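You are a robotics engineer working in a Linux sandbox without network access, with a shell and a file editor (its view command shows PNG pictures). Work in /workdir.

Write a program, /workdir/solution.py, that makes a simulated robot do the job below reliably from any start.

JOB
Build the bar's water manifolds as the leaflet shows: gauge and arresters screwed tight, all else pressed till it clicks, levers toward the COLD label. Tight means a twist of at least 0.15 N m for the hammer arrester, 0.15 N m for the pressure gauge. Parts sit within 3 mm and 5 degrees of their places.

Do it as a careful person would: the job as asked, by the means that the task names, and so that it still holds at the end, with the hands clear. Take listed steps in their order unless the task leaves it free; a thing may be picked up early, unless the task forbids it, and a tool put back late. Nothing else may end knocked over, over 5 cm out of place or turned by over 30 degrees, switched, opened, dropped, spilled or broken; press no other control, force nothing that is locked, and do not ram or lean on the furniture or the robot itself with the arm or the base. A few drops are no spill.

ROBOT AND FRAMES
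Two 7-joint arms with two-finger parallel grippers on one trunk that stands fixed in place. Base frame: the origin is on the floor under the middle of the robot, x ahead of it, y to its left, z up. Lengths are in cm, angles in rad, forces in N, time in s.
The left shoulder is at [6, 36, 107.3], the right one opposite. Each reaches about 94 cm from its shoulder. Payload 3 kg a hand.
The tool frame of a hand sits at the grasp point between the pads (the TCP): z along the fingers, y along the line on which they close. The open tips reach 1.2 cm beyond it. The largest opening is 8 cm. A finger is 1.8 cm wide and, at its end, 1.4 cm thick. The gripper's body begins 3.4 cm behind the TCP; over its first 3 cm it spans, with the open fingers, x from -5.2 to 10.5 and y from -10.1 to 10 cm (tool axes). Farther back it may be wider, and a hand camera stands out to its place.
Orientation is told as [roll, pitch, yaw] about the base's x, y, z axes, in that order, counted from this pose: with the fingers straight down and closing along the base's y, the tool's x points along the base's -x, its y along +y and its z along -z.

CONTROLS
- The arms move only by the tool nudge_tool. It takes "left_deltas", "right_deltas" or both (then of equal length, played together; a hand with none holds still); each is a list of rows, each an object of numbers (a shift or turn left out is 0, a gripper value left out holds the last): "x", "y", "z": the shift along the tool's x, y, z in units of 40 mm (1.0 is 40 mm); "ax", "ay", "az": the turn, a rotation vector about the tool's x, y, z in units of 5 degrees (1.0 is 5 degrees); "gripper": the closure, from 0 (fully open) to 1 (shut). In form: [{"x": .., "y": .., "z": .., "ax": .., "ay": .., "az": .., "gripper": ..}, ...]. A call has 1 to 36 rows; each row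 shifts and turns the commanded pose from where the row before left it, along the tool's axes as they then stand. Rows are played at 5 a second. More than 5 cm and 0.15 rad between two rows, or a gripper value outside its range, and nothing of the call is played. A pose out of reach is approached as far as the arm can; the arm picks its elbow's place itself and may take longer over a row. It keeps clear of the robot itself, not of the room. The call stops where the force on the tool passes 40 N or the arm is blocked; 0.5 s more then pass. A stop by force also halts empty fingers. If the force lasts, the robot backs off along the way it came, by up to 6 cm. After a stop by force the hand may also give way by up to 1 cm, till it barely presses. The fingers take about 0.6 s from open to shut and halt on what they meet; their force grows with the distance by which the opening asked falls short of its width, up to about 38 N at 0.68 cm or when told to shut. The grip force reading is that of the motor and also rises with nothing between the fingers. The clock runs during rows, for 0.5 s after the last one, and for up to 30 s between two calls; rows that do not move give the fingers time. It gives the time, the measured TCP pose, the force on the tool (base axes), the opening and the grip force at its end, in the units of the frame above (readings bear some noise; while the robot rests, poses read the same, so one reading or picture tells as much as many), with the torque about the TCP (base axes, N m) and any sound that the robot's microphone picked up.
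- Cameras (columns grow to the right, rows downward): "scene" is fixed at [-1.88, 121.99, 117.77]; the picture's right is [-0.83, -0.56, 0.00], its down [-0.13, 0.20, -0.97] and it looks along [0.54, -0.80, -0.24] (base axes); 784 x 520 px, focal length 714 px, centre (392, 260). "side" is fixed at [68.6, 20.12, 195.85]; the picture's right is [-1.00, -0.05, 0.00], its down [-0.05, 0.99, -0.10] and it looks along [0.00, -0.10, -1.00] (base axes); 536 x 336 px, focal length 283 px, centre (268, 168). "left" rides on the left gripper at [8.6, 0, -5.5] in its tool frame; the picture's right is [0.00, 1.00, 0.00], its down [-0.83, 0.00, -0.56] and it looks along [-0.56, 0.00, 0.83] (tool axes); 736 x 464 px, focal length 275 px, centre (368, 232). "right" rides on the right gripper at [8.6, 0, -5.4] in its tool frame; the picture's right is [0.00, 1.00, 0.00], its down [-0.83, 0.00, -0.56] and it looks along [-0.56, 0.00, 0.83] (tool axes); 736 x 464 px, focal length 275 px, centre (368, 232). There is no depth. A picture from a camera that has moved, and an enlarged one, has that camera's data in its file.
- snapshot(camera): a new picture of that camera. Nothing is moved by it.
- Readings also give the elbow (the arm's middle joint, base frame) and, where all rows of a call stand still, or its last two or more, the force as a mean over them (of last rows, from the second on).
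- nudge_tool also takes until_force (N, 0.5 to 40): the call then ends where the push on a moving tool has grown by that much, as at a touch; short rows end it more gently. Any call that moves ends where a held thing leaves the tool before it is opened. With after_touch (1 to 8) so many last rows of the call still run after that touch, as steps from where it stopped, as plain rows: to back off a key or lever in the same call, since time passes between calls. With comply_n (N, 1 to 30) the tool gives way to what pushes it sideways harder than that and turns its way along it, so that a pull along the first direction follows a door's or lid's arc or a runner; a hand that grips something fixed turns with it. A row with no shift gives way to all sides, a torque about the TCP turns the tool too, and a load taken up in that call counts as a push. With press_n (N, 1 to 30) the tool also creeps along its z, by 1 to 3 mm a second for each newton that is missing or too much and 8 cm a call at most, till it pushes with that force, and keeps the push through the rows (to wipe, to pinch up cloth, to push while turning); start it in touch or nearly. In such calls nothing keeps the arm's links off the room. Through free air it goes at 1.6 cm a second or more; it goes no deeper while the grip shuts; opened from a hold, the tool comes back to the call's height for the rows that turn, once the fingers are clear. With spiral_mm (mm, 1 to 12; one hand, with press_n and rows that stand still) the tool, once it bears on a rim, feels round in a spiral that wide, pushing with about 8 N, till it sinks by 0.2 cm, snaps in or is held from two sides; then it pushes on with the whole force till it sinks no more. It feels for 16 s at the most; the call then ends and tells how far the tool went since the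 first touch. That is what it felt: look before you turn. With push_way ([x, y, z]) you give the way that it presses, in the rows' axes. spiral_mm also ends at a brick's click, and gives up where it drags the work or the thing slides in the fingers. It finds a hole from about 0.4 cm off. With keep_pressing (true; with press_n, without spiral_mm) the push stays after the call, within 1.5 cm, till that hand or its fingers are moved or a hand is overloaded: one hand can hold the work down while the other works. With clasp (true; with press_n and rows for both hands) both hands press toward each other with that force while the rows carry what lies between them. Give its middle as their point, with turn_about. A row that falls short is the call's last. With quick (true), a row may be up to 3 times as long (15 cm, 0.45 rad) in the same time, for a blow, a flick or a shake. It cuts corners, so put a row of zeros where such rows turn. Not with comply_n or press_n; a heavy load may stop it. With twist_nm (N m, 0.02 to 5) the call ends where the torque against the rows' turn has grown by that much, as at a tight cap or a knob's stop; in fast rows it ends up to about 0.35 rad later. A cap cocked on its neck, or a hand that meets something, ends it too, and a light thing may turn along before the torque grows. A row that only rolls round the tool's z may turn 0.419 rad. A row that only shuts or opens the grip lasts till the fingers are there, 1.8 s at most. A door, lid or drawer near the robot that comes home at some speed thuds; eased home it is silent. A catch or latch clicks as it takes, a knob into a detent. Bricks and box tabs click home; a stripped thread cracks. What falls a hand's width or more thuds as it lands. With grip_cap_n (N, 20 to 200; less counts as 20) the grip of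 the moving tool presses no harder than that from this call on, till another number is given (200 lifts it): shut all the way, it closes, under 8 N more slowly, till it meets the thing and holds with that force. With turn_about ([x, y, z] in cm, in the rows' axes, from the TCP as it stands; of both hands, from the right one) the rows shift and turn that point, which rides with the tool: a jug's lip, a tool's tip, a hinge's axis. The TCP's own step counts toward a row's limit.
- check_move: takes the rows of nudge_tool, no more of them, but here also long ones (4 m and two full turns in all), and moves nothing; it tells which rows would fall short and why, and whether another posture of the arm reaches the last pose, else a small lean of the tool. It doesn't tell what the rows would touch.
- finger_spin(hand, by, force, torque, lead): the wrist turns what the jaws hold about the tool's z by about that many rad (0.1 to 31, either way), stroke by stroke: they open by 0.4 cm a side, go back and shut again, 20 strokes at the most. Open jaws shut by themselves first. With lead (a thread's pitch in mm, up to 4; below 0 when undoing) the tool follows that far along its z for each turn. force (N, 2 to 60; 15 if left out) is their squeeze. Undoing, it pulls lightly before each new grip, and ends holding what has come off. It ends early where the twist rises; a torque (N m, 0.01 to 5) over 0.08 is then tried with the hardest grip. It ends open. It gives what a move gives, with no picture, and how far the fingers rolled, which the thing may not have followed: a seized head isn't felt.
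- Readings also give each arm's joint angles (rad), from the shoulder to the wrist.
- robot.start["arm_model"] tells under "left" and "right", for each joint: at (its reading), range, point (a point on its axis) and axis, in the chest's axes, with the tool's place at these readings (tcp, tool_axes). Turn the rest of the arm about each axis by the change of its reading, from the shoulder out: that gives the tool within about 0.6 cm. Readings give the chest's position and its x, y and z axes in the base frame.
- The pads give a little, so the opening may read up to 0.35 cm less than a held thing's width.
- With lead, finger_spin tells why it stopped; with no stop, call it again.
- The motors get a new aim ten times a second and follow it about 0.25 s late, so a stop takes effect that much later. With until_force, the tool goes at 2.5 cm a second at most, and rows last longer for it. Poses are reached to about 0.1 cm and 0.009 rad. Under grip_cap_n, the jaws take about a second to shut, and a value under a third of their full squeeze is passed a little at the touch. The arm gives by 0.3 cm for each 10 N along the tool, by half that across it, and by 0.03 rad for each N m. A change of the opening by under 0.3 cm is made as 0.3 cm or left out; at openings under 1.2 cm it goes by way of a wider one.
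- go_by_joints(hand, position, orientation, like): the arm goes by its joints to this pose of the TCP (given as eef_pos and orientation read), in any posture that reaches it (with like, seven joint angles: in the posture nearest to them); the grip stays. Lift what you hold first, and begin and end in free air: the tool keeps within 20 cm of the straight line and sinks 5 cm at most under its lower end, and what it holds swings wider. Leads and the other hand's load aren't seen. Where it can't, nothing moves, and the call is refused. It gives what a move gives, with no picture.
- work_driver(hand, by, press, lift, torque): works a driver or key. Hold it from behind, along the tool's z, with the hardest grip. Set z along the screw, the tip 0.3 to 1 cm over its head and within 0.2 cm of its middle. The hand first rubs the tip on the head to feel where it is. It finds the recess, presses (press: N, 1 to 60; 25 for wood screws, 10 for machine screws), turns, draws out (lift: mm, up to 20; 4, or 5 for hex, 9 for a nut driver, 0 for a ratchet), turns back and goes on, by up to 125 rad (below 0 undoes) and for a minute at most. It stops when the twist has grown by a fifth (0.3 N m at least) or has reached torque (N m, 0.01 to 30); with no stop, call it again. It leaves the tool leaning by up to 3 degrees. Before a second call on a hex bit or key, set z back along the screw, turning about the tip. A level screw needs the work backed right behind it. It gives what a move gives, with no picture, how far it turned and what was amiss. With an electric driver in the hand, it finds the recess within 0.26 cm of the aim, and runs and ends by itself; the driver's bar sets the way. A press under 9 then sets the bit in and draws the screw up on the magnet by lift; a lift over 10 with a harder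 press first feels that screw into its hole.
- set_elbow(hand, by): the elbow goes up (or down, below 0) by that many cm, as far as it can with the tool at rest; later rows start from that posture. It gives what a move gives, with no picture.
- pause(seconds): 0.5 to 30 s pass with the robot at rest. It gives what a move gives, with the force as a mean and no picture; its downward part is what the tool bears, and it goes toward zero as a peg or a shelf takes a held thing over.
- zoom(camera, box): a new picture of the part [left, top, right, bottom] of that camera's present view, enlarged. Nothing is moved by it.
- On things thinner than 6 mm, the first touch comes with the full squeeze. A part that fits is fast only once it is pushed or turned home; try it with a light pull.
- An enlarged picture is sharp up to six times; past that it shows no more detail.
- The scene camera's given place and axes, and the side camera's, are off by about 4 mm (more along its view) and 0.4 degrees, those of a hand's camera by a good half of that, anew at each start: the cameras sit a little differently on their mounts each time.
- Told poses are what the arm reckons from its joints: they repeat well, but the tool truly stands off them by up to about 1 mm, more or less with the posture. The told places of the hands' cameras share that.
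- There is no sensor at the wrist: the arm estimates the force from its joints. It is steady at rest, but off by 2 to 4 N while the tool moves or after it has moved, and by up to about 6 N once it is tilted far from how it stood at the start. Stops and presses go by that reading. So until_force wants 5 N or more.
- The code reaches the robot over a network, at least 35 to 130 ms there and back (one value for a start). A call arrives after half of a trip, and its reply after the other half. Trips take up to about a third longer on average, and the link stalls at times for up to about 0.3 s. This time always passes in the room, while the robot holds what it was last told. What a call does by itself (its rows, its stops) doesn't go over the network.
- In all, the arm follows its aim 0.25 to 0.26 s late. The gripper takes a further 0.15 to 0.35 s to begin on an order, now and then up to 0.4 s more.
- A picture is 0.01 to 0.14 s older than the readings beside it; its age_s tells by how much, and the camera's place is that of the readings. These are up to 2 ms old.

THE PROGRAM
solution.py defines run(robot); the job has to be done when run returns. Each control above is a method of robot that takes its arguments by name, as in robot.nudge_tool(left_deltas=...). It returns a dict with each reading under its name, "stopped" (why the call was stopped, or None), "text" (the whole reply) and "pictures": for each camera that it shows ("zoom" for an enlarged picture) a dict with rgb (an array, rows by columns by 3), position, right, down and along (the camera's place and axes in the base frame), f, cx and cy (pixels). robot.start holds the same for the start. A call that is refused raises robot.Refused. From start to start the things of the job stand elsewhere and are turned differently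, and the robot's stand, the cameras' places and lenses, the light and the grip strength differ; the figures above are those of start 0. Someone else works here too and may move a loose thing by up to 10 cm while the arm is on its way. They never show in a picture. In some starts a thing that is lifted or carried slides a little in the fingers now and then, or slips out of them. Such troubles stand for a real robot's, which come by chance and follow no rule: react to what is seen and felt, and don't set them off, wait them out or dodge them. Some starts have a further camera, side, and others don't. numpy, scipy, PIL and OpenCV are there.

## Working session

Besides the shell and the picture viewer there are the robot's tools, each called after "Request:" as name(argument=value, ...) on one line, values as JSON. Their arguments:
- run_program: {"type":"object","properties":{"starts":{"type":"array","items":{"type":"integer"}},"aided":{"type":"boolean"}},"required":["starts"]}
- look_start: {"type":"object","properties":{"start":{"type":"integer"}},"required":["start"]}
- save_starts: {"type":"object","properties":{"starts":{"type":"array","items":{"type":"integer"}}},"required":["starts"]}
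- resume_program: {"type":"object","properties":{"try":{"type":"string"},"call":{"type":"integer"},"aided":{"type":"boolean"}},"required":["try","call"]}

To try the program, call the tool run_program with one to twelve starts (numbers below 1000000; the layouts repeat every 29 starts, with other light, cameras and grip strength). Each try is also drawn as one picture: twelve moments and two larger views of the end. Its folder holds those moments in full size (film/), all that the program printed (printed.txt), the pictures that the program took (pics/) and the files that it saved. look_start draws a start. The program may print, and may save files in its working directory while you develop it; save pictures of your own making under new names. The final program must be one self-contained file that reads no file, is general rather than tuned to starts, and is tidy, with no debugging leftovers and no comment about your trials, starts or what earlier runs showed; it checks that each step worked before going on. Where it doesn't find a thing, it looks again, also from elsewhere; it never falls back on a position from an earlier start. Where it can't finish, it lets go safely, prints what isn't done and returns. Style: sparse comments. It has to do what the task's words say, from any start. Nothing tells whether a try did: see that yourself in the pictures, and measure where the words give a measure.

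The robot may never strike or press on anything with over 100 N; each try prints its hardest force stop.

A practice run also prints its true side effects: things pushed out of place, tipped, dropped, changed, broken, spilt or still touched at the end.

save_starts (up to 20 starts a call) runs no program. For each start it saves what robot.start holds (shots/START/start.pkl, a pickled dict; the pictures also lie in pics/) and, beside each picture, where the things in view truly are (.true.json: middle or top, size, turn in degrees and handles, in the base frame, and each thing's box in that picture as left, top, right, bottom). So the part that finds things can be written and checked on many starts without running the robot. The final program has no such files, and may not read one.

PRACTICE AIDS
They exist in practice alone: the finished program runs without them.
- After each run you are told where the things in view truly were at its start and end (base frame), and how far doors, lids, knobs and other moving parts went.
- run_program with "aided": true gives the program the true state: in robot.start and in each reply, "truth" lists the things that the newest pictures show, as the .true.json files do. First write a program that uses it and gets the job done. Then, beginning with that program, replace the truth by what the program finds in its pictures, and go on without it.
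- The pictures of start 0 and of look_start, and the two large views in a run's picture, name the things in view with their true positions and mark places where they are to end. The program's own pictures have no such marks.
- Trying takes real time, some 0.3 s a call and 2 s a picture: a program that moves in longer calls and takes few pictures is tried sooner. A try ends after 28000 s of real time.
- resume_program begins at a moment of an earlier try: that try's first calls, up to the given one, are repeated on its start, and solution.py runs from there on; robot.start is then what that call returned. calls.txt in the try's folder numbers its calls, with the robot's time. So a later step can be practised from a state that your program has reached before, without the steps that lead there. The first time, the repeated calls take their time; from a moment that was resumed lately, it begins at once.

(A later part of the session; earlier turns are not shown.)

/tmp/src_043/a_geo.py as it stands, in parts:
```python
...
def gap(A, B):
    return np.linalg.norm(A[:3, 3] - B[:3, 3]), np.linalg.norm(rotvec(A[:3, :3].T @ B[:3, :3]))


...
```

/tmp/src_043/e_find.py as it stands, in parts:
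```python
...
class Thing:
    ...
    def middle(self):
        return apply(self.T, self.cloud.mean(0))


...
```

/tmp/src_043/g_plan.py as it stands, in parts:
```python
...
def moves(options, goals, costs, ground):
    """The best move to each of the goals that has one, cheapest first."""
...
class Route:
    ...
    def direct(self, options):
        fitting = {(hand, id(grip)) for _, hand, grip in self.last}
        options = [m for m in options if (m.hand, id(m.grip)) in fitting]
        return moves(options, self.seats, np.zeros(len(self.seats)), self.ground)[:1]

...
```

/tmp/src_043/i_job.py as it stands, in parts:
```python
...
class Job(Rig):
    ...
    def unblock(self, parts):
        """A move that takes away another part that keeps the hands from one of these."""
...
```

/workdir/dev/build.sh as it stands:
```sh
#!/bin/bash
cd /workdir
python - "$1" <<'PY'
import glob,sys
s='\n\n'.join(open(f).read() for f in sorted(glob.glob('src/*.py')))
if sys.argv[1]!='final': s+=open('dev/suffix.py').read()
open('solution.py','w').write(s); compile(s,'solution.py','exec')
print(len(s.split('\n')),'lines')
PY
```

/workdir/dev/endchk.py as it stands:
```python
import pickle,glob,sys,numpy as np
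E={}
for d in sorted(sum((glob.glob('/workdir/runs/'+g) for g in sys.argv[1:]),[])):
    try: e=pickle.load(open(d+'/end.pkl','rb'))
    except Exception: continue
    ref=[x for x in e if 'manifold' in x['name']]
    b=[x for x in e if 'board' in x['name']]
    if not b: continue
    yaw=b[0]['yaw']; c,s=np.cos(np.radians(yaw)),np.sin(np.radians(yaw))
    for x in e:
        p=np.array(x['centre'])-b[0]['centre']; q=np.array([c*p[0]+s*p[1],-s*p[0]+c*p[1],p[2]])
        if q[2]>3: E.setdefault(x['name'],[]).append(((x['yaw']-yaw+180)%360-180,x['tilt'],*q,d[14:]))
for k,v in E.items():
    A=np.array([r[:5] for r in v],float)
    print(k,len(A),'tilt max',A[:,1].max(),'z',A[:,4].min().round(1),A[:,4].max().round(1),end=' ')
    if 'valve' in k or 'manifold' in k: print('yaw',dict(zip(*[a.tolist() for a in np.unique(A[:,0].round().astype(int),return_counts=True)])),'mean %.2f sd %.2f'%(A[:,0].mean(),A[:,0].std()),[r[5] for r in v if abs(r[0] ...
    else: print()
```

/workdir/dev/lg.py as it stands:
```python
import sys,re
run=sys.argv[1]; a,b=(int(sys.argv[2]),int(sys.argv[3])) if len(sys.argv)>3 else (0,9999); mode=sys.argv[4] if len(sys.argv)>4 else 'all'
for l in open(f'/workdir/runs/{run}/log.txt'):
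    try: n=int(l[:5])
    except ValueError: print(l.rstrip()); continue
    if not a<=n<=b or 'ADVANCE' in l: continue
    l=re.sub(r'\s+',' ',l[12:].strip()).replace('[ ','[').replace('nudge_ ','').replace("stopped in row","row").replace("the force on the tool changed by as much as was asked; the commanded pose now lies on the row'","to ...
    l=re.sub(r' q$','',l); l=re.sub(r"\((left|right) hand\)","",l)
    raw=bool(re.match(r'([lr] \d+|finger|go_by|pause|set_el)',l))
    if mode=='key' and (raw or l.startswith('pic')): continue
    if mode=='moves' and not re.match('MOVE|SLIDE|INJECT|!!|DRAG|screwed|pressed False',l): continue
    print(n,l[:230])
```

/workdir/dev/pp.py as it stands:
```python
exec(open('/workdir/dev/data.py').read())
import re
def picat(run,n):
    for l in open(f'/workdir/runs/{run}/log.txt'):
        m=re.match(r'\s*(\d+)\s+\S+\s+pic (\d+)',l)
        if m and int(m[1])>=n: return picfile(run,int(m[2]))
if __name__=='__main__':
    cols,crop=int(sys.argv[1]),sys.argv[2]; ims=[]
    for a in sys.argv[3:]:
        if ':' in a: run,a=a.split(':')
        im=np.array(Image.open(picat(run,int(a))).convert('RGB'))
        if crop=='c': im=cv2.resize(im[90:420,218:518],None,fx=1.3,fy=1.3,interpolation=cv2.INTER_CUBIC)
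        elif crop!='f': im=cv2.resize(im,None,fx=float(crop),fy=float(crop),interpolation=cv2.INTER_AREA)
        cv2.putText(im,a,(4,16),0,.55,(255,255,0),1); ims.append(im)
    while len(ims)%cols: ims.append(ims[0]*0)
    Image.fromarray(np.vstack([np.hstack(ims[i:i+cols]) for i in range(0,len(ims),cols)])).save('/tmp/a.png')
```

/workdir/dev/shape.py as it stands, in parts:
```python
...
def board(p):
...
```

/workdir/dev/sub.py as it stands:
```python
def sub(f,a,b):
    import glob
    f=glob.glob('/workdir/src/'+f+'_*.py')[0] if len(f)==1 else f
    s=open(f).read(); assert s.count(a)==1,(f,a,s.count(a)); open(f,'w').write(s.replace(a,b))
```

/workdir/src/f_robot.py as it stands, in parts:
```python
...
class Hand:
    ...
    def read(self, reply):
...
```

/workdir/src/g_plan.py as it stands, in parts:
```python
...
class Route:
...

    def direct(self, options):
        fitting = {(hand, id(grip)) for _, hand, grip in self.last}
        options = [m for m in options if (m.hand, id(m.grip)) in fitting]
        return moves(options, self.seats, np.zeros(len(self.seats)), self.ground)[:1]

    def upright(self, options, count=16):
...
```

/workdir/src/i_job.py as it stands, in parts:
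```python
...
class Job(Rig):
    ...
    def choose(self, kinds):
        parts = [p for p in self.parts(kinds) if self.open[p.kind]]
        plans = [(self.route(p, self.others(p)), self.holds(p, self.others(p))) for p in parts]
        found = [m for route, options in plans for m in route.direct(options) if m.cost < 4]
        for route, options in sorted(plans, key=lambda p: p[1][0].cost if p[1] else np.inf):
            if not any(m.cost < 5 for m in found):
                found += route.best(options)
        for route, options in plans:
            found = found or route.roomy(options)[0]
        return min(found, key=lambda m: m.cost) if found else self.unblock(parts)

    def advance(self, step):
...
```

```bash
cd /workdir; cat dev/t_sim.py | cut -c1-220; cat src/d_parts.py | sed -n 1,92p | grep -n "SEATS\|HOLES\|ROWS" 
```

```text
exec(open('/workdir/dev/t_plan.py').read().split("if __name__")[0])
class SimJob(Job):
    def __init__(s,k):
        s.hands=[FH('left'),FH('right')]; s.lost=set(); s.strays=set(); s.things=world(k); s.leaflet,s.board=s.things[:2]; s.rack=[t for t in s.things if t.kind=='rack'][0]
        s.area=np.unpackbits(np.load(f'/workdir/dev/area{k}.npy'))[:460*740].reshape(Ground.SHAPE)>0; s.open={kind:list(v) for kind,v in SEATS.items()}; s.tried=[]; s.log=[]
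        for h in s.hands: h.load=None; h.width=8
    def survey(s): pass
    def perform(s,m):
        p=m.part; g=m.goal@inv(m.held); s.strays.discard(p)
        seats=s.open[p.kind]; d=[gap(s.board.T@x,m.goal)[0] for x in seats]
        tag='%s%s%s %.0f>%.0f'%(m.hand.name[0],':'+p.kind[0]+p.family[0],('~%.0f'%(m.grip.skew/DEG) if m.grip.skew else '')+('=' if m.grip.width>6 else '')+('/' if abs(m.grasp[2,1])>.1 and m.grasp[2,3]<77.5 else ''),np.a
        if min(d)<1 and m.goal[2,3]>75.5:
            s.things.remove(p); s.board.add(p,seats.pop(int(np.argmin(d)))); tag+=' FIT'
        else: p.T=m.goal; tag+=' up' if m.goal[2,2]>.9 else ' lay'
        if m.cost>2.5 or 'FIT' not in tag or '0>0' not in tag: s.log.append(tag+' %.1f'%m.cost)
        s.n+=1
    def slide(s,m): s.log.append('%s %s %s'%('PULL' if m.grip.width else 'PUSH',m.part.kind,(m.goal-m.part.T)[:2,3])); m.part.T=m.goal
    def drag(s,shift): s.board.T=shifted(s.board.T,shift); s.log.append('DRAG %s'%shift[:2])
def print(*a,_p=print,**k):
    if 'no way' not in str(a): _p(*a,**k)
np.seterr(invalid='ignore')
for k in map(int,sys.argv[1:]):
    j=SimJob(k); j.n=0; t=time.time(); j.build()
    print(k,'moves',j.n,'%.0fs'%(time.time()-t),{a:len(b) for a,b in j.open.items() if b} or 'DONE','|',', '.join(j.log),flush=True)
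41:HOLES = [(BLUE if (i + j) % 2 else RED, pose((6 * i - 6, 6 * j - 3, 0.8))) for i in range(3) for j in range(2)]
47:    "full rack": [RACK] + [s for paint, at in HOLES for s in stub_solids(paint, at)],
74:ROWS = {"cold": -4, "hot": 4}
75:SEATS = {"arrester": [pose((12.2, y, 6.4)) for y in ROWS.values()], "gauge": [pose((-12.2, -4, 6.4))]}
76:for row, y in ROWS.items():
77:    SEATS[row + " manifold"] = [pose((0, y, 1.8))]
78:    SEATS[row + " valve"] = [flat(x, y, 9.45, np.pi) for x in OUTLETS]
79:    SEATS[row + " stub"] = [pose((x, y, 10.4)) for x in OUTLETS]
```

```bash
cd /workdir; python dev/t_sim.py 0 2 4 9 13 21 > /tmp/sim_before.txt 2>&1 & cd /workdir; sleep 5; cat > /tmp/e.py <<'E'
exec(open('/workdir/dev/sub.py').read())
sub('g','''    def direct(self, options):
''','''    def direct(self, options):
        """The best move to a seat; far seats come first, so that later parts need not be lifted over them."""
''')
sub('g','''        return moves(options, self.seats, np.zeros(len(self.seats)), self.ground)[:1]
''','''        way = np.linalg.norm(self.seats[:, :2, 3] - self.part.middle()[:2], axis=1)
        return moves(options, self.seats, 0.06 * (way.max() - way), self.ground)[:1]
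''')
sub('i','''        return min(found, key=lambda m: m.cost) if found else self.unblock(parts)
''','''        found.sort(key=lambda m: m.cost + 0.03 * gap(m.part.T, self.board.T)[0])
        return found[0] if found else self.unblock(parts)
''')
E
python /tmp/e.py; python dev/t_sim.py 0 2 4 9 13 21 > /tmp/sim_after.txt 2>&1; wait; cut -c1-60 /tmp/sim_before.txt;  cut -c1-60 /tmp/sim_after.txt
```

```text
0 moves 29 13s DONE | l:hm 24>24 lay 10.6, l:hm 30>60 up 6.3
2 moves 28 14s DONE | l:hv 24>66 up 5.5, l:hm 30>60 up 6.7, 
4 moves 29 15s DONE | l:hm 0>0 lay 5.8, l:hm 42>48 up 3.8, l
9 moves 30 21s DONE | r:aa~-52 48>42 up 12.1, l:cv= 40>40 la
13 moves 28 14s DONE | l:hm 30>60 up 4.4, l:hm 12>12 FIT 0.6
21 moves 31 17s DONE | l:hm 30>30 lay 10.6, l:hm 42>48 up 3.
0 moves 29 13s DONE | l:hm 24>24 lay 10.6, l:hm 30>60 up 6.3
2 moves 28 13s DONE | l:hv 24>66 up 5.5, l:hm 30>60 up 6.7, 
4 moves 29 15s DONE | l:hm 0>0 lay 5.8, l:hm 42>48 up 3.8, l
9 moves 30 20s DONE | r:aa~-52 48>42 up 12.1, l:cv= 40>40 la
13 moves 28 14s DONE | l:hm 30>60 up 4.4, l:hm 12>12 FIT 0.6
21 moves 31 17s DONE | l:hm 30>30 lay 10.6, l:hm 42>48 up 3.
```

```bash
cd /workdir; dev/build.sh; awk 'length>120{print FILENAME": "FNR}' src/*.py
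```

```text
2177 lines
```

Request:
run_program(starts=[102,103,104,105,106,107,108,109,110,111,112,113], aided=true)

```text
start 102: the program ran to its end; ended at 1434 s after 600 calls; force stops 0; side effects: none; picture: runs/046_start102/film.png
truly, at the start (base frame, cm): manifold board middle [73.5, 2.6, 75.3], turned -80.0 degrees; hot manifold middle [91.9, 36.5, 75.8], turned -1.0 degrees; hot valve middle [46.3, 9.4, 75.1], turned 75.0 degrees; pipe stub middle [77.8, -24.5, 79.0], turned -60.0 degrees; hot valve middle [64.6, 31.2, 75.1], turned 29.0 degrees; pipe stub middle [75.6, -32.7, 79.0], turned -60.0 degrees; hot valve middle [57.2, 36.0, 75.1], turned -14.0 degrees; pipe stub middle [83.8, -34.9, 79.0], turned -60.0 degrees; hammer arrester middle [48.8, -11.4, 75.3], turned -147.0 degrees; cold manifold middle [55.6, 9.9, 77.3], turned -82.0 degrees; cold valve middle [51.6, 51.5, 75.1], turned 61.0 degrees; pipe stub middle [72.6, -27.5, 79.0], turned -60.0 degrees; cold valve middle [84.6, 27.9, 75.1], turned 158.0 degrees; pipe stub middle [80.8, -29.7, 79.0], turned -60.0 degrees; cold valve middle [61.2, 49.0, 75.1], turned -158.0 degrees; pipe stub middle [78.6, -37.9, 79.0], turned -60.0 degrees
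truly, at the end (base frame, cm): manifold board middle [63.5, 0.6, 75.3], turned -78.0 degrees; hot manifold middle [68.1, -1.7, 79.1], turned -79.0 degrees; hot valve middle [65.8, 6.7, 83.4], turned -78.0 degrees; pipe stub middle [66.4, 6.8, 88.6], turned -33.0 degrees; hot valve middle [66.9, 1.3, 83.4], turned -78.0 degrees; pipe stub middle [67.5, 1.5, 88.6], turned -48.0 degrees; hot valve middle [68.0, -4.1, 83.4], turned -79.0 degrees; pipe stub middle [68.6, -3.9, 88.6], turned -64.0 degrees; hammer arrester middle [62.1, -12.1, 84.5], turned 72.0 degrees; cold manifold middle [59.6, -0.2, 79.1], turned -78.0 degrees; cold valve middle [60.1, -5.7, 83.4], turned -78.0 degrees; pipe stub middle [58.5, 5.2, 88.6], turned -75.0 degrees; cold valve middle [57.9, 5.1, 83.4], turned -78.0 degrees; pipe stub middle [59.6, -0.2, 88.6], turned -95.0 degrees; cold valve middle [59.0, -0.3, 83.4], turned -77.0 degrees; pipe stub middle [60.8, -5.5, 88.6], turned -64.0 degrees
34: the cold manifold has been moved
252: the hot valve slipped out of the left hand
418: the cold stub slipped out of the right hand
517: the cold stub slipped out of the right hand
598: Both manifolds are built.
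calls 598 clock 1433 real 1244 cpu 60

start 103: the program ran to its end; ended at 1378 s after 522 calls; force stops 0; side effects: none; picture: runs/046_start103/film.png
truly, at the start (base frame, cm): manifold board middle [71.1, -1.1, 75.3], turned 93.0 degrees; hot manifold middle [61.5, 46.8, 75.8], turned -11.0 degrees; hot valve middle [50.1, 34.7, 75.1], turned 12.0 degrees; pipe stub middle [76.7, -29.1, 79.0], turned -88.0 degrees; hot valve middle [85.3, 10.6, 75.1], turned 135.0 degrees; pipe stub middle [70.9, -35.3, 79.0], turned -88.0 degrees; hot valve middle [49.6, 24.5, 75.1], turned -171.0 degrees; pipe stub middle [77.1, -41.1, 79.0], turned -88.0 degrees; hammer arrester middle [56.1, -50.0, 75.3], turned 166.0 degrees; cold manifold middle [52.7, -2.0, 77.3], turned -72.0 degrees; cold valve middle [83.0, 23.3, 75.1], turned 29.0 degrees; pipe stub middle [70.7, -29.3, 79.0], turned -88.0 degrees; cold valve middle [67.8, 33.9, 75.1], turned 36.0 degrees; pipe stub middle [76.9, -35.1, 79.0], turned -88.0 degrees; cold valve middle [64.9, 21.9, 75.1], turned -93.0 degrees; pipe stub middle [71.1, -41.3, 79.0], turned -88.0 degrees
truly, at the end (base frame, cm): manifold board middle [65.4, -1.0, 75.3], turned 89.0 degrees; hot manifold middle [61.4, 2.3, 79.1], turned 89.0 degrees; hot valve middle [62.1, 4.5, 83.4], turned 88.0 degrees; pipe stub middle [61.5, 4.5, 88.6], turned -91.0 degrees; hot valve middle [61.9, -6.5, 83.4], turned 88.0 degrees; pipe stub middle [61.4, -0.9, 88.6], turned -91.0 degrees; hot valve middle [62.0, -0.9, 83.4], turned 91.0 degrees; pipe stub middle [61.3, -6.4, 88.6], turned -90.0 degrees; hammer arrester middle [61.6, 11.3, 84.5], turned -74.0 degrees; cold manifold middle [69.4, -1.0, 79.1],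 turned 89.0 degrees; cold valve middle [70.1, 4.5, 83.4], turned 89.0 degrees; pipe stub middle [69.4, 4.5, 88.6], turned -91.0 degrees; cold valve middle [69.9, -6.5, 83.4], turned 90.0 degrees; pipe stub middle [69.4, -1.0, 88.6], turned -91.0 degrees; cold valve middle [70.0, -1.0, 83.4], turned 90.0 degrees; pipe stub middle [69.3, -6.5, 88.6], turned -61.0 degrees
520: Both manifolds are built.
calls 520 clock 1378 real 1158 cpu 51

start 104: the program ran to its end; ended at 1290 s after 504 calls; force stops 0; side effects: none; picture: runs/046_start104/film.png
truly, at the start (base frame, cm): manifold board middle [80.8, -6.9, 75.3], turned -86.0 degrees; hot manifold middle [81.0, 29.9, 75.8], turned 3.0 degrees; hot valve middle [61.6, 49.0, 75.1], turned 51.0 degrees; pipe stub middle [93.7, -36.1, 79.0], turned -118.0 degrees; hot valve middle [68.9, 20.5, 75.1], turned 102.0 degrees; pipe stub middle [85.6, -38.6, 79.0], turned -118.0 degrees; hot valve middle [79.5, 17.5, 75.1], turned -82.0 degrees; pipe stub middle [88.1, -46.7, 79.0], turned -118.0 degrees; hammer arrester middle [62.3, -36.0, 75.3], turned 112.0 degrees; cold manifold middle [62.1, -5.4, 77.3], turned -93.0 degrees; cold valve middle [61.0, 34.3, 75.1], turned -48.0 degrees; pipe stub middle [88.4, -33.3, 79.0], turned -118.0 degrees; cold valve middle [62.1, 23.2, 75.1], turned 0.0 degrees; pipe stub middle [90.9, -41.4, 79.0], turned -118.0 degrees; cold valve middle [70.4, 41.1, 75.1], turned -145.0 degrees; pipe stub middle [82.8, -43.9, 79.0], turned -118.0 degrees
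truly, at the end (base frame, cm): manifold board middle [69.4, -7.0, 75.3], turned -85.0 degrees; hot manifold middle [73.7, -9.8, 79.1], turned -85.0 degrees; hot valve middle [73.3, -12.1, 83.4], turned -85.0 degrees; pipe stub middle [73.9, -12.1, 88.6], turned -10.0 degrees; hot valve middle [72.8, -6.7, 83.4], turned -83.0 degrees; pipe stub middle [72.9, -1.1, 88.6], turned -114.0 degrees; hot valve middle [72.3, -1.2, 83.4], turned -87.0 degrees; pipe stub middle [73.4, -6.6, 88.6], turned -114.0 degrees; hammer arrester middle [66.6, -19.5, 84.5], turned -83.0 degrees; cold manifold middle [65.4, -7.3, 79.1], turned -85.0 degrees; cold valve middle [64.8, -7.4, 83.4], turned -85.0 degrees; pipe stub middle [65.4, -7.3, 88.6], turned -115.0 degrees; cold valve middle [64.3, -1.9, 83.4], turned -85.0 degrees; pipe stub middle [65.9, -12.8, 88.6], turned -114.0 degrees; cold valve middle [65.3, -12.9, 83.4], turned -85.0 degrees; pipe stub middle [64.9, -1.9, 88.6], turned -115.0 degrees
194: the fingers did not get down beside the cold valve
502: Both manifolds are built.
calls 502 clock 1290 real 1077 cpu 53

start 105: the program ran to its end; ended at 1611 s after 663 calls; force stops 0; side effects: none; picture: runs/046_start105/film.png
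truly, at the start (base frame, cm): manifold board middle [69.8, -2.7, 75.3], turned -83.0 degrees; hot manifold middle [93.5, 25.1, 75.8], turned 21.0 degrees; hot valve middle [53.9, 19.3, 75.1], turned 25.0 degrees; pipe stub middle [79.3, -30.2, 79.0], turned -75.0 degrees; hot valve middle [65.7, 46.6, 75.1], turned 11.0 degrees; pipe stub middle [75.0, -37.5, 79.0], turned -75.0 degrees; hot valve middle [52.9, 31.9, 75.1], turned -84.0 degrees; pipe stub middle [82.3, -41.8, 79.0], turned -75.0 degrees; hammer arrester middle [89.3, -43.9, 75.3], turned 62.0 degrees; cold manifold middle [50.1, -20.6, 77.3], turned -89.0 degrees; cold valve middle [49.9, 8.9, 75.1], turned -180.0 degrees; pipe stub middle [73.5, -31.7, 79.0], turned -75.0 degrees; cold valve middle [74.4, 26.0, 75.1], turned -140.0 degrees; pipe stub middle [80.8, -36.0, 79.0], turned -75.0 degrees; cold valve middle [63.7, 24.3, 75.1], turned 63.0 degrees; pipe stub middle [76.5, -43.3, 79.0], turned -75.0 degrees
truly, at the end (base frame, cm): manifold board middle [65.9, -4.4, 75.3], turned -81.0 degrees; hot manifold middle [70.4, -6.9, 79.1], turned -81.0 degrees; hot valve middle [70.1, -9.3, 83.4], turned -80.0 degrees; pipe stub middle [69.0, 1.7, 88.6], turned -81.0 degrees; hot valve middle [69.2, -3.8, 83.4], turned -80.0 degrees; pipe stub middle [69.8, -3.7, 88.6], turned -81.0 degrees; hot valve middle [68.3, 1.6, 83.4], turned -81.0 degrees; pipe stub middle [70.8, -9.2, 88.6], turned -81.0 degrees; hammer arrester middle [63.9, -17.1, 84.5], turned -71.0 degrees; cold manifold middle [61.9, -5.0, 79.1], turned -81.0 degrees; cold valve middle [60.4, 0.3, 83.4], turned -80.0 degrees; pipe stub middle [61.0, 0.4, 88.6], turned -81.0 degrees; cold valve middle [61.3, -5.1, 83.4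], turned -80.0 degrees; pipe stub middle [61.9, -5.0, 88.6], turned -81.0 degrees; cold valve middle [62.2, -10.6, 83.4], turned -80.0 degrees; pipe stub middle [62.9, -10.4, 88.6], turned -80.0 degrees
224: the cold valve slipped out of the left hand
265: the cold valve has to go the other way round
299: the hot valve slipped out of the left hand
331: the cold valve slipped out of the left hand
420: the cold valve slipped out of the right hand
460: the cold valve has to go the other way round
474: the cold valve slipped out of the right hand
661: Both manifolds are built.
calls 661 clock 1611 real 1387 cpu 79

start 106: the program ran to its end; ended at 1224 s after 495 calls; force stops 0; side effects: none; picture: runs/046_start106/film.png
truly, at the start (base frame, cm): manifold board middle [69.4, 5.7, 75.3], turned -90.0 degrees; hot manifold middle [80.4, 50.7, 75.8], turned -140.0 degrees; hot valve middle [84.8, -2.5, 75.1], turned -24.0 degrees; pipe stub middle [83.6, -25.7, 79.0], turned -109.0 degrees; hot valve middle [52.4, 20.2, 75.1], turned -142.0 degrees; pipe stub middle [75.9, -29.4, 79.0], turned -109.0 degrees; hot valve middle [61.9, 32.8, 75.1], turned -100.0 degrees; pipe stub middle [79.6, -37.0, 79.0], turned -109.0 degrees; hammer arrester middle [62.6, -42.5, 75.3], turned 24.0 degrees; cold manifold middle [55.6, -2.5, 77.3], turned 93.0 degrees; cold valve middle [52.3, 41.3, 75.1], turned 95.0 degrees; pipe stub middle [77.9, -23.7, 79.0], turned -109.0 degrees; cold valve middle [61.1, 55.6, 75.1], turned 15.0 degrees; pipe stub middle [81.6, -31.3, 79.0], turned -109.0 degrees; cold valve middle [77.9, 35.4, 75.1], turned -84.0 degrees; pipe stub middle [73.9, -35.0, 79.0], turned -109.0 degrees
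truly, at the end (base frame, cm): manifold board middle [61.6, 3.8, 75.3], turned -86.0 degrees; hot manifold middle [65.8, 0.8, 79.1], turned -86.0 degrees; hot valve middle [64.6, 9.5, 83.4], turned -85.0 degrees; pipe stub middle [66.0, -1.4, 88.6], turned -101.0 degrees; hot valve middle [65.0, 4.0, 83.4], turned -85.0 degrees; pipe stub middle [65.2, 9.5, 88.6], turned -116.0 degrees; hot valve middle [65.4, -1.5, 83.4], turned -86.0 degrees; pipe stub middle [65.6, 4.0, 88.6], turned -116.0 degrees; hammer arrester middle [66.5, -8.1, 84.5], turned -77.0 degrees; cold manifold middle [57.6, 3.5, 79.1], turned -86.0 degrees; cold valve middle [56.6, 8.9, 83.4], turned -85.0 degrees; pipe stub middle [57.3, 9.0, 88.6], turned -116.0 degrees; cold valve middle [57.0, 3.5, 83.4], turned -87.0 degrees; pipe stub middle [57.6, 3.5, 88.6], turned -116.0 degrees; cold valve middle [57.4, -2.0, 83.4], turned -86.0 degrees; pipe stub middle [58.0, -2.0, 88.6], turned -116.0 degrees
65: the cold manifold has to go the other way round
493: Both manifolds are built.
calls 493 clock 1224 real 1012 cpu 45

start 107: the program ran to its end; ended at 1416 s after 545 calls; force stops 0; side effects: none; picture: runs/046_start107/film.png
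truly, at the start (base frame, cm): manifold board middle [82.6, 15.5, 75.3], turned -85.0 degrees; hot manifold middle [91.3, 48.9, 75.8], turned -136.0 degrees; hot valve middle [75.3, 52.5, 75.1], turned -133.0 degrees; pipe stub middle [83.9, -12.2, 79.0], turned -111.0 degrees; hot valve middle [70.3, 42.5, 75.1], turned -148.0 degrees; pipe stub middle [76.2, -15.7, 79.0], turned -111.0 degrees; hot valve middle [62.4, 47.0, 75.1], turned 48.0 degrees; pipe stub middle [79.7, -23.4, 79.0], turned -111.0 degrees; hammer arrester middle [60.6, -23.9, 75.3], turned -122.0 degrees; cold manifold middle [67.7, 11.9, 77.3], turned -90.0 degrees; cold valve middle [60.6, 29.2, 75.1], turned 180.0 degrees; pipe stub middle [78.3, -10.1, 79.0], turned -111.0 degrees; cold valve middle [61.4, 37.6, 75.1], turned -53.0 degrees; pipe stub middle [81.8, -17.8, 79.0], turned -111.0 degrees; cold valve middle [74.3, 63.7, 75.1], turned 136.0 degrees; pipe stub middle [74.1, -21.3, 79.0], turned -111.0 degrees
truly, at the end (base frame, cm): manifold board middle [64.8, 15.7, 75.3], turned -83.0 degrees; hot manifold middle [69.2, 13.0, 79.1], turned -83.0 degrees; hot valve middle [68.1, 16.1, 83.4], turned -84.0 degrees; pipe stub middle [68.0, 21.7, 88.6], turned -113.0 degrees; hot valve middle [68.8, 10.7, 83.4], turned -84.0 degrees; pipe stub middle [69.4, 10.7, 88.6], turned -113.0 degrees; hot valve middle [67.4, 21.6, 83.4], turned -81.0 degrees; pipe stub middle [68.8, 16.2, 88.6], turned -83.0 degrees; hammer arrester middle [62.3, 3.1, 84.5], turned -80.0 degrees; cold manifold middle [60.8, 15.2, 79.1], turned -83.0 degrees; cold valve middle [60.2, 15.2, 83.4], turned -83.0 degrees; pipe stub middle [60.2, 20.7, 88.6], turned -113.0 degrees; cold valve middle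 [60.8, 9.7, 83.4], turned -84.0 degrees; pipe stub middle [61.5, 9.8, 88.6], turned -113.0 degrees; cold valve middle [59.5, 20.6, 83.4], turned -80.0 degrees; pipe stub middle [60.8, 15.2, 88.6], turned -113.0 degrees
197: the hot valve slipped out of the left hand
242: the hot valve slipped out of the left hand
270: the hot valve slipped out of the left hand
543: Both manifolds are built.
calls 543 clock 1416 real 1217 cpu 76

start 108: the program ran to its end; ended at 1422 s after 572 calls; force stops 0; side effects: none; picture: runs/046_start108/film.png
truly, at the start (base frame, cm): manifold board middle [71.6, 10.1, 75.3], turned -89.0 degrees; hot manifold middle [85.8, 13.4, 75.8], turned 91.0 degrees; hot valve middle [57.8, 32.4, 75.1], turned -99.0 degrees; pipe stub middle [80.5, -18.2, 79.0], turned -88.0 degrees; hot valve middle [63.1, 40.5, 75.2], turned -160.0 degrees; pipe stub middle [74.7, -24.4, 79.0], turned -88.0 degrees; hot valve middle [68.9, 53.9, 75.1], turned 171.0 degrees; pipe stub middle [80.9, -30.2, 79.0], turned -88.0 degrees; hammer arrester middle [62.7, -11.9, 75.3], turned 10.0 degrees; cold manifold middle [54.4, 7.9, 77.3], turned 101.0 degrees; cold valve middle [87.2, 44.7, 75.1], turned 79.0 degrees; pipe stub middle [74.5, -18.4, 79.0], turned -88.0 degrees; cold valve middle [68.6, 39.4, 75.2], turned -28.0 degrees; pipe stub middle [80.7, -24.2, 79.0], turned -88.0 degrees; cold valve middle [60.4, 50.4, 75.1], turned -54.0 degrees; pipe stub middle [74.9, -30.4, 79.0], turned -88.0 degrees
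truly, at the end (base frame, cm): manifold board middle [57.9, 8.4, 75.3], turned -85.0 degrees; hot manifold middle [62.1, 5.5, 79.1], turned -85.0 degrees; hot valve middle [60.7, 14.2, 83.4], turned -85.0 degrees; pipe stub middle [61.4, 14.3, 88.6], turned -85.0 degrees; hot valve middle [61.2, 8.7, 83.4], turned -84.0 degrees; pipe stub middle [61.8, 8.8, 88.6], turned -70.0 degrees; hot valve middle [61.7, 3.3, 83.4], turned -85.0 degrees; pipe stub middle [62.3, 3.3, 88.6], turned -85.0 degrees; hammer arrester middle [54.9, -4.0, 84.5], turned -64.0 degrees; cold manifold middle [53.9, 8.1, 79.1], turned -85.0 degrees; cold valve middle [52.8, 13.5, 83.4], turned -84.0 degrees; pipe stub middle [53.4, 13.6, 88.6], turned -85.0 degrees; cold valve middle [53.3, 8.0, 83.4], turned -84.0 degrees; pipe stub middle [53.9, 8.1, 88.6], turned -86.0 degrees; cold valve middle [53.7, 2.6, 83.4], turned -85.0 degrees; pipe stub middle [54.3, 2.6, 88.6], turned -85.0 degrees
44: the hot manifold does not come to rest above its place
78: the cold manifold has to go the other way round
570: Both manifolds are built.
calls 570 clock 1422 real 1188 cpu 52

start 109: the program ran to its end; ended at 1429 s after 573 calls; force stops 0; side effects: none; picture: runs/046_start109/film.png
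truly, at the start (base frame, cm): manifold board middle [65.9, 3.2, 75.3], turned -91.0 degrees; hot manifold middle [91.0, 42.0, 75.8], turned 130.0 degrees; hot valve middle [54.1, 44.8, 75.1], turned 66.0 degrees; pipe stub middle [75.8, -23.9, 79.0], turned -87.0 degrees; hot valve middle [47.4, 26.2, 75.1], turned -58.0 degrees; pipe stub middle [70.1, -30.2, 79.0], turned -87.0 degrees; hot valve middle [86.6, 25.5, 75.1], turned 28.0 degrees; pipe stub middle [76.4, -35.9, 79.0], turned -87.0 degrees; hammer arrester middle [92.8, -19.6, 75.3], turned 147.0 degrees; cold manifold middle [53.5, 5.0, 77.3], turned -90.0 degrees; cold valve middle [47.4, 11.8, 75.1], turned 1.0 degrees; pipe stub middle [69.8, -24.2, 79.0], turned -87.0 degrees; cold valve middle [56.3, 28.8, 75.1], turned -175.0 degrees; pipe stub middle [76.1, -29.9, 79.0], turned -87.0 degrees; cold valve middle [65.6, 42.2, 75.1], turned -36.0 degrees; pipe stub middle [70.4, -36.2, 79.0], turned -87.0 degrees
truly, at the end (base frame, cm): manifold board middle [62.1, 3.4, 75.3], turned -91.0 degrees; hot manifold middle [66.0, 0.0, 79.1], turned -92.0 degrees; hot valve middle [65.3, -2.2, 83.4], turned -91.0 degrees; pipe stub middle [66.1, 3.3, 88.6], turned -92.0 degrees; hot valve middle [65.7, 8.8, 83.4], turned -91.0 degrees; pipe stub middle [66.3, 8.8, 88.6], turned -61.0 degrees; hot valve middle [65.5, 3.3, 83.4], turned -91.0 degrees; pipe stub middle [66.0, -2.2, 88.6], turned -92.0 degrees; hammer arrester middle [57.8, -8.7, 84.5], turned -43.0 degrees; cold manifold middle [58.1, 3.5, 79.1], turned -92.0 degrees; cold valve middle [57.6, 9.0, 83.4], turned -91.0 degrees; pipe stub middle [58.3, 9.0, 88.6], turned -92.0 degrees; cold valve middle [57.5, 3.5, 83.4], turned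 -92.0 degrees; pipe stub middle [58.1, 3.5, 88.6], turned -92.0 degrees; cold valve middle [57.3, -2.0, 83.4], turned -93.0 degrees; pipe stub middle [57.9, -2.0, 88.6], turned -91.0 degrees
48: the cold manifold has been moved
198: the hot valve slipped out of the right hand
362: the cold valve slipped out of the left hand
571: Both manifolds are built.
calls 571 clock 1429 real 1208 cpu 61

start 110: the program ran to its end; ended at 1321 s after 511 calls; force stops 0; side effects: none; picture: runs/046_start110/film.png
truly, at the start (base frame, cm): manifold board middle [67.4, 7.3, 75.3], turned -96.0 degrees; hot manifold middle [76.2, 49.7, 75.8], turned 112.0 degrees; hot valve middle [85.2, 17.3, 75.1], turned -63.0 degrees; pipe stub middle [80.2, -17.5, 79.0], turned -100.0 degrees; hot valve middle [86.9, 42.1, 75.1], turned -46.0 degrees; pipe stub middle [73.3, -22.4, 79.0], turned -100.0 degrees; hot valve middle [63.9, 56.9, 75.1], turned 78.0 degrees; pipe stub middle [78.2, -29.3, 79.0], turned -100.0 degrees; hammer arrester middle [60.8, -31.8, 75.3], turned 1.0 degrees; cold manifold middle [51.6, 12.1, 77.3], turned -97.0 degrees; cold valve middle [54.1, 47.7, 75.1], turned -115.0 degrees; pipe stub middle [74.3, -16.5, 79.0], turned -100.0 degrees; cold valve middle [68.4, 34.5, 75.1], turned 59.0 degrees; pipe stub middle [79.2, -23.4, 79.0], turned -100.0 degrees; cold valve middle [57.6, 38.4, 75.1], turned 76.0 degrees; pipe stub middle [72.3, -28.3, 79.0], turned -100.0 degrees
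truly, at the end (base frame, cm): manifold board middle [57.9, 7.5, 75.3], turned -89.0 degrees; hot manifold middle [61.9, 4.3, 79.1], turned -90.0 degrees; hot valve middle [61.3, 7.5, 83.4], turned -88.0 degrees; pipe stub middle [61.8, 13.0, 88.6], turned -105.0 degrees; hot valve middle [61.2, 13.0, 83.4], turned -89.0 degrees; pipe stub middle [61.9, 7.5, 88.6], turned -90.0 degrees; hot valve middle [61.3, 2.0, 83.4], turned -87.0 degrees; pipe stub middle [61.9, 2.1, 88.6], turned -105.0 degrees; hammer arrester middle [54.0, -4.7, 84.5], turned -67.0 degrees; cold manifold middle [53.9, 7.5, 79.1], turned -89.0 degrees; cold valve middle [53.3, 2.0, 83.4], turned -91.0 degrees; pipe stub middle [53.8, 12.9, 88.6], turned -104.0 degrees; cold valve middle [53.2, 12.9, 83.4], turned -90.0 degrees; pipe stub middle [53.9, 7.5, 88.6], turned -104.0 degrees; cold valve middle [53.3, 7.4, 83.4], turned -90.0 degrees; pipe stub middle [53.9, 2.0, 88.6], turned -105.0 degrees
509: Both manifolds are built.
calls 509 clock 1321 real 1101 cpu 45

start 111: the program ran to its end; ended at 1255 s after 462 calls; force stops 0; side effects: none; picture: runs/046_start111/film.png
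truly, at the start (base frame, cm): manifold board middle [67.6, -2.5, 75.3], turned -85.0 degrees; hot manifold middle [85.1, 40.5, 75.8], turned -98.0 degrees; hot valve middle [54.3, 45.9, 75.1], turned 107.0 degrees; pipe stub middle [78.3, -26.9, 79.0], turned -71.0 degrees; hot valve middle [53.0, 25.4, 75.1], turned -109.0 degrees; pipe stub middle [74.5, -34.5, 79.0], turned -71.0 degrees; hot valve middle [71.6, 43.8, 75.1], turned -65.0 degrees; pipe stub middle [82.1, -38.3, 79.0], turned -71.0 degrees; hammer arrester middle [51.1, -33.6, 75.3], turned 3.0 degrees; cold manifold middle [52.6, -0.3, 77.3], turned -86.0 degrees; cold valve middle [62.0, 32.9, 75.1], turned -56.0 degrees; pipe stub middle [72.6, -28.8, 79.0], turned -71.0 degrees; cold valve middle [48.8, 19.7, 75.1], turned 57.0 degrees; pipe stub middle [80.2, -32.6, 79.0], turned -71.0 degrees; cold valve middle [77.0, 24.0, 75.1], turned -87.0 degrees; pipe stub middle [76.4, -40.2, 79.0], turned -71.0 degrees
truly, at the end (base frame, cm): manifold board middle [67.7, -3.0, 75.3], turned -86.0 degrees; hot manifold middle [71.9, -5.9, 79.1], turned -86.0 degrees; hot valve middle [71.0, -2.7, 83.4], turned -85.0 degrees; pipe stub middle [71.3, 2.8, 88.6], turned -71.0 degrees; hot valve middle [71.4, -8.2, 83.4], turned -88.0 degrees; pipe stub middle [71.7, -2.7, 88.6], turned -71.0 degrees; hot valve middle [70.6, 2.8, 83.4], turned -85.0 degrees; pipe stub middle [72.0, -8.1, 88.6], turned -71.0 degrees; hammer arrester middle [72.6, -14.8, 84.5], turned -70.0 degrees; cold manifold middle [63.7, -3.3, 79.1], turned -86.0 degrees; cold valve middle [63.1, -3.3, 83.4], turned -86.0 degrees; pipe stub middle [63.3, 2.2, 88.6], turned -71.0 degrees; cold valve middle [62.6, 2.2, 83.4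], turned -85.0 degrees; pipe stub middle [63.7, -3.3, 88.6], turned -70.0 degrees; cold valve middle [63.5, -8.8, 83.4], turned -86.0 degrees; pipe stub middle [64.1, -8.8, 88.6], turned -70.0 degrees
460: Both manifolds are built.
calls 460 clock 1254 real 1030 cpu 44

start 112: the program ran to its end; ended at 1217 s after 456 calls; force stops 0; side effects: none; picture: runs/046_start112/film.png
truly, at the start (base frame, cm): manifold board middle [66.2, 12.4, 75.3], turned -90.0 degrees; hot manifold middle [79.0, 43.8, 75.8], turned -152.0 degrees; hot valve middle [86.2, 14.6, 75.1], turned -138.0 degrees; pipe stub middle [75.1, -12.2, 79.0], turned -80.0 degrees; hot valve middle [47.8, 18.3, 75.1], turned -15.0 degrees; pipe stub middle [70.3, -19.1, 79.0], turned -80.0 degrees; hot valve middle [55.5, 36.4, 75.1], turned 148.0 degrees; pipe stub middle [77.2, -24.0, 79.0], turned -80.0 degrees; hammer arrester middle [68.5, -39.4, 75.3], turned -20.0 degrees; cold manifold middle [53.9, 10.8, 77.3], turned -91.0 degrees; cold valve middle [85.4, 27.0, 75.1], turned -53.0 degrees; pipe stub middle [69.2, -13.2, 79.0], turned -80.0 degrees; cold valve middle [56.7, 43.1, 75.1], turned -36.0 degrees; pipe stub middle [76.2, -18.1, 79.0], turned -80.0 degrees; cold valve middle [59.6, 58.9, 75.1], turned -40.0 degrees; pipe stub middle [71.3, -25.0, 79.0], turned -80.0 degrees
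truly, at the end (base frame, cm): manifold board middle [52.5, 10.5, 75.3], turned -87.0 degrees; hot manifold middle [56.6, 7.4, 79.1], turned -87.0 degrees; hot valve middle [55.5, 16.1, 83.4], turned -86.0 degrees; pipe stub middle [56.1, 16.2, 88.6], turned -87.0 degrees; hot valve middle [56.2, 5.2, 83.4], turned -87.0 degrees; pipe stub middle [56.5, 10.7, 88.6], turned -87.0 degrees; hot valve middle [55.8, 10.7, 83.4], turned -87.0 degrees; pipe stub middle [56.8, 5.3, 88.6], turned -87.0 degrees; hammer arrester middle [57.2, -1.5, 84.5], turned -57.0 degrees; cold manifold middle [48.5, 10.2, 79.1], turned -87.0 degrees; cold valve middle [47.9, 10.2, 83.4], turned -88.0 degrees; pipe stub middle [48.2, 15.7, 88.6], turned -87.0 degrees; cold valve middle [47.5, 15.7, 83.4], turned -86.0 degrees; pipe stub middle [48.5, 10.2, 88.6], turned -87.0 degrees; cold valve middle [48.2, 4.7, 83.4], turned -85.0 degrees; pipe stub middle [48.8, 4.7, 88.6], turned -72.0 degrees
454: Both manifolds are built.
calls 454 clock 1216 real 1005 cpu 42

start 113: the program ran to its end; ended at 1333 s after 529 calls; force stops 0; side effects: none; picture: runs/046_start113/film.png
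truly, at the start (base frame, cm): manifold board middle [74.8, 14.8, 75.3], turned -96.0 degrees; hot manifold middle [89.5, 44.3, 75.8], turned -6.0 degrees; hot valve middle [76.0, 56.8, 75.1], turned 6.0 degrees; pipe stub middle [74.0, -9.8, 79.0], turned -79.0 degrees; hot valve middle [59.5, 47.6, 75.1], turned -64.0 degrees; pipe stub middle [69.2, -16.8, 79.0], turned -79.0 degrees; hot valve middle [65.2, 62.2, 75.1], turned -108.0 degrees; pipe stub middle [76.3, -21.6, 79.0], turned -79.0 degrees; hammer arrester middle [57.1, -21.1, 75.3], turned -156.0 degrees; cold manifold middle [54.4, 25.2, 77.3], turned 74.0 degrees; cold valve middle [66.4, 55.2, 75.1], turned -93.0 degrees; pipe stub middle [68.1, -10.9, 79.0], turned -79.0 degrees; cold valve middle [57.8, 57.1, 75.1], turned 3.0 degrees; pipe stub middle [75.1, -15.7, 79.0], turned -79.0 degrees; cold valve middle [67.1, 38.1, 75.1], turned -76.0 degrees; pipe stub middle [70.4, -22.7, 79.0], turned -79.0 degrees
truly, at the end (base frame, cm): manifold board middle [53.5, 13.1, 75.3], turned -89.0 degrees; hot manifold middle [57.5, 9.9, 79.1], turned -89.0 degrees; hot valve middle [56.8, 13.2, 83.4], turned -89.0 degrees; pipe stub middle [57.4, 18.7, 88.6], turned -74.0 degrees; hot valve middle [56.9, 7.7, 83.4], turned -90.0 degrees; pipe stub middle [57.5, 13.2, 88.6], turned -74.0 degrees; hot valve middle [56.8, 18.7, 83.4], turned -90.0 degrees; pipe stub middle [57.6, 7.7, 88.6], turned -74.0 degrees; hammer arrester middle [57.6, 1.0, 84.5], turned 61.0 degrees; cold manifold middle [49.5, 13.1, 79.1], turned -89.0 degrees; cold valve middle [48.8, 13.1, 83.4], turned -90.0 degrees; pipe stub middle [49.4, 18.6, 88.6], turned -75.0 degrees; cold valve middle [48.8, 18.6, 83.4], turned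 -90.0 degrees; pipe stub middle [49.5, 13.1, 88.6], turned -74.0 degrees; cold valve middle [48.9, 7.6, 83.4], turned -91.0 degrees; pipe stub middle [49.5, 7.6, 88.6], turned -74.0 degrees
49: the cold manifold has to go the other way round
527: Both manifolds are built.
calls 527 clock 1332 real 1081 cpu 48
```

```bash
cd /workdir; grep -l leant runs/046*/log.txt; python dev/endchk.py '046*' | tail -7; python dev/lg.py 046_start104 189 196 all | cut -c1-200; python dev/lg.py 046_start108 30 46 all | cut -c1-200
```

```text
hot manifold 12 tilt max 0.0 z 3.8 3.8 yaw {-1: 3, 0: 9} mean -0.25 sd 0.43 []
hot valve 36 tilt max 1.0 z 8.1 8.1 yaw {-2: 2, -1: 7, 0: 14, 1: 9, 2: 4} mean 0.17 sd 1.04 []
pipe stub 72 tilt max 1.0 z 13.3 13.3 
hammer arrester 12 tilt max 0.0 z 9.2 9.2 
cold manifold 12 tilt max 0.0 z 3.8 3.8 yaw {-1: 1, 0: 11} mean -0.08 sd 0.28 []
cold valve 36 tilt max 0.0 z 8.1 8.1 yaw {-2: 3, -1: 8, 0: 12, 1: 11, 2: 1, 3: 1} mean 0.06 sd 1.10 []
189 l 1 [65.48, -7.36, 85.76] F [-0.5, 0.1, 0.8] w 4.0
190 l 3 [65.48, -7.35, 89.86] F [1.7, -0.5, -2.2] w 4.0
190 MOVE left cold valve [70.7 41.25 75.18] -> [70.27 30. 77.05] lean 30>60 skew 0 cost 4.9
191 l 18 [69.14, 44.03, 80.67] F [1.8, -0.4, 0.1] w 7.99 q [-0.64 0.69 0.49 1.98 0.53 0.4 -1.72]
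192 pic 36 left
192 locate cold valve [1.13] [70.76 41.11 75.18] moved [0.06 -0.15 0. ] 0.2 TRUE [-0.08 0.19 0. ] tilt 90/90
193 l 4 [69.07, 43.91, 79.71] F [0.2, 0.8, 0.9] w 4.0
194 l 9 {uf: 9} [69.1, 43.88, 76.02] F [0.1, -0.6, 6.9] w 4.02 q [-0.63 0.81 0.48 1.94 0.51 0.33 -1.75]
194 !! the fingers did not get down beside the cold valve
195 l 1 [69.09, 43.87, 76.0] F [1.1, -1.1, -0.2] w 5.51
196 l 3 [69.08, 43.93, 80.18] F [1.6, -0.9, -3.4] w 5.51
196 MOVE left hot valve [79.44 17.78 75.18] -> [74.26 27.93 77.05] lean 30>60 skew 0 cost 4.7
30 l 34 [88.44, 15.74, 81.36] F [0.4, -0.4, -0.6] w 7.99 q [0.03 1.19 0.34 1.06 -0.82 0.51 -2.41]
31 pic 14 left
31 locate hot manifold [1.2] [84.98 13.44 75.8 ] moved [-0.03 -0.02 0. ] 0.1 TRUE [0. -0.13 0. ] tilt 90/90
32 l 4 [88.59, 15.72, 80.27] F [1.2, -0.5, -0.8] w 3.09
33 l 9 {uf: 9} [88.5, 15.77, 76.26] F [0.6, -0.1, -1.8] w 3.09 q [0.05 1.32 0.32 0.94 -0.81 0.48 -2.41]
34 l 1 [88.49, 15.73, 76.37] F [-0.2, -0.1, -2.1] w 1.53
35 l 1 [88.5, 15.78, 77.07] F [0.4, 0.1, -3.4] w 1.53
36 l 1 [88.52, 15.79, 77.91] F [2.2, 0.2, -2.2] w 1.53
37 l 28 [63.87, 67.66, 77.75] F [0.5, 0.2, -2.7] w 1.54 q [-0.24 0.76 -0.24 1.84 -0.77 0.47 -1.29]
38 pic 15 left
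38 in hand 0.25x205 0.67x199 [-0.13 -0. 0.1 ] [-0.52 13.14 -0.3 ] TRUE [0.05 -0.11 0.02] tilt 77/77
39 l 5 [63.8, 67.52, 77.94] F [0.7, -0.7, -4.6] w 1.54
40 pic 16 left
40 in hand 0.31x197 0.71x232 [-0.11 -0.01 0.01] [0.19 9.16 -0.03] TRUE [0.09 -0.15 -0. ] tilt 81/81
41 l 3 [63.81, 67.73, 77.96] F [0.3, -0.2, -4.1] w 1.53
42 pic 17 left
42 in hand 0.29x255 0.67x274 [-0.11 0.02 -0.04] [3.61 8.41 0.35] TRUE [0.05 -0.11 -0. ] tilt 82/82
43 l 3 [63.73, 67.78, 77.98] F [0.3, -0.7, -3.0] w 1.53
44 pic 18 left
44 in hand 0.21x277 0.64x248 0.13x268 0.64x241 [-0.12 0.03 -0.05] [4.52 9.04 -0.4 ] TRUE [0.13 -0.18 -0. ] tilt 81/81
44 !! the hot manifold does not come to rest above its place
45 l 6 [69.71, 67.86, 77.75] F [0.8, -1.0, -2.9] w 1.53
46 pic 19 left
46 in hand 0.34x241 0.62x229 0.16x265 0.65x232 [-0.07 0.04 -0.02] [2.9 4.84 -0.51] TRUE [0.05 -0.13 0.02] tilt 85/85
46 locate cold valve [0.02] LOST [87.19 44.41 75.18] moved [0. 0. 0.] 0.0 TRUE [-0.95 15.85 0. ] tilt 90/90
```

```bash
cd /workdir; python dev/lg.py 046_start108 46 66 all | cut -c1-170 | grep -v " pic "; python dev/pp.py 3 0.6 046_start108:15 046_start108:18 046_start108:19 >/dev/null
```

```text
46 in hand 0.34x241 0.62x229 0.16x265 0.65x232 [-0.07 0.04 -0.02] [2.9 4.84 -0.51] TRUE [0.05 -0.13 0.02] tilt 85/85
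46 locate cold valve [0.02] LOST [87.19 44.41 75.18] moved [0. 0. 0.] 0.0 TRUE [-0.95 15.85 0. ] tilt 90/90
47 l 2 [69.69, 67.95, 77.77] F [0.6, -0.8, -2.4] w 1.53
48 in hand 0.62x228 0.64x237 0.31x258 0.69x233 [0.01 0.02 0.01] [0.48 0.43 -0.13] TRUE [0.03 -0.1 -0.01] tilt 90/90
49 l 4 {uf: 10} [69.73, 67.84, 76.89] F [0.3, -0.4, -2.2] w 1.53
50 l 7 {uf: 5} [69.68, 67.95, 76.29] F [0.2, -1.0, -1.8] w 1.53 q STOP row 7 : touchs line, as far along as th
50 lower: height -0.01
51 l 1 [69.69, 67.95, 76.29] F [0.3, -1.2, 0.6] w 3.02
52 l 3 [69.74, 67.96, 80.73] F [0.2, 0.0, -1.0] w 3.02
53 l 17 [84.38, 44.41, 91.92] F [-0.1, -0.1, -1.5] w 7.99 q [-0.57 0.82 0.53 1.55 -0.67 0.39 -2.86]
55 l 19 [82.59, 52.43, 96.1] F [0.6, 0.5, -0.2] w 7.99 q [-0.32 0.95 0.21 0.91 -0.17 1.3 -1.2 ]
57 l 14 [82.02, 41.41, 91.0] F [1.4, -0.5, -0.2] w 7.99 q [-0.05 0.86 -0.03 1.18 0.02 1.1 0.44]
58 locate cold valve [0.0, 1.12, 0.59, 1.13, 1.12, 1.1, 0.99] [86.3 60.34 75.18] moved [-0.99 15.97 0. ] 23.9 TRUE [0. -0.12 0. ] tilt 90/90
58 MOVE left cold manifold [54.44 7.97 76.47] -> [67.58 10.12 75.8 ] lean 0>0 skew 0 cost 0.0
59 l 14 [54.38, 7.92, 84.38] F [-0.4, 0.3, 0.9] w 7.99 q [0.4 0.4 0.13 2.19 -0.09 0.56 0.78]
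60 locate cold manifold [1.08] [54.47 7.91 76.47] moved [0.03 -0.05 0. ] 0.0 TRUE [-0.07 -0.01 0. ] tilt 0/0
61 l 4 [54.47, 7.89, 83.34] F [1.0, -0.8, 0.1] w 3.09
62 l 9 {uf: 9} [54.43, 7.86, 79.33] F [1.0, -0.3, 0.3] w 3.09 q [0.41 0.52 0.11 2.16 -0.12 0.47 0.8 ]
63 l 1 [54.42, 7.86, 79.33] F [0.2, 0.0, 1.0] w 1.58
64 l 1 [54.44, 7.87, 80.06] F [1.2, -0.3, -4.0] w 1.58
65 l 1 [54.5, 7.85, 80.82] F [1.5, -0.5, -3.8] w 1.58
66 l 11 [67.66, 10.1, 83.31] F [0.4, -0.2, -2.8] w 1.58 q [0.28 0.68 0.13 1.73 -0.11 0.74 0.47]
```

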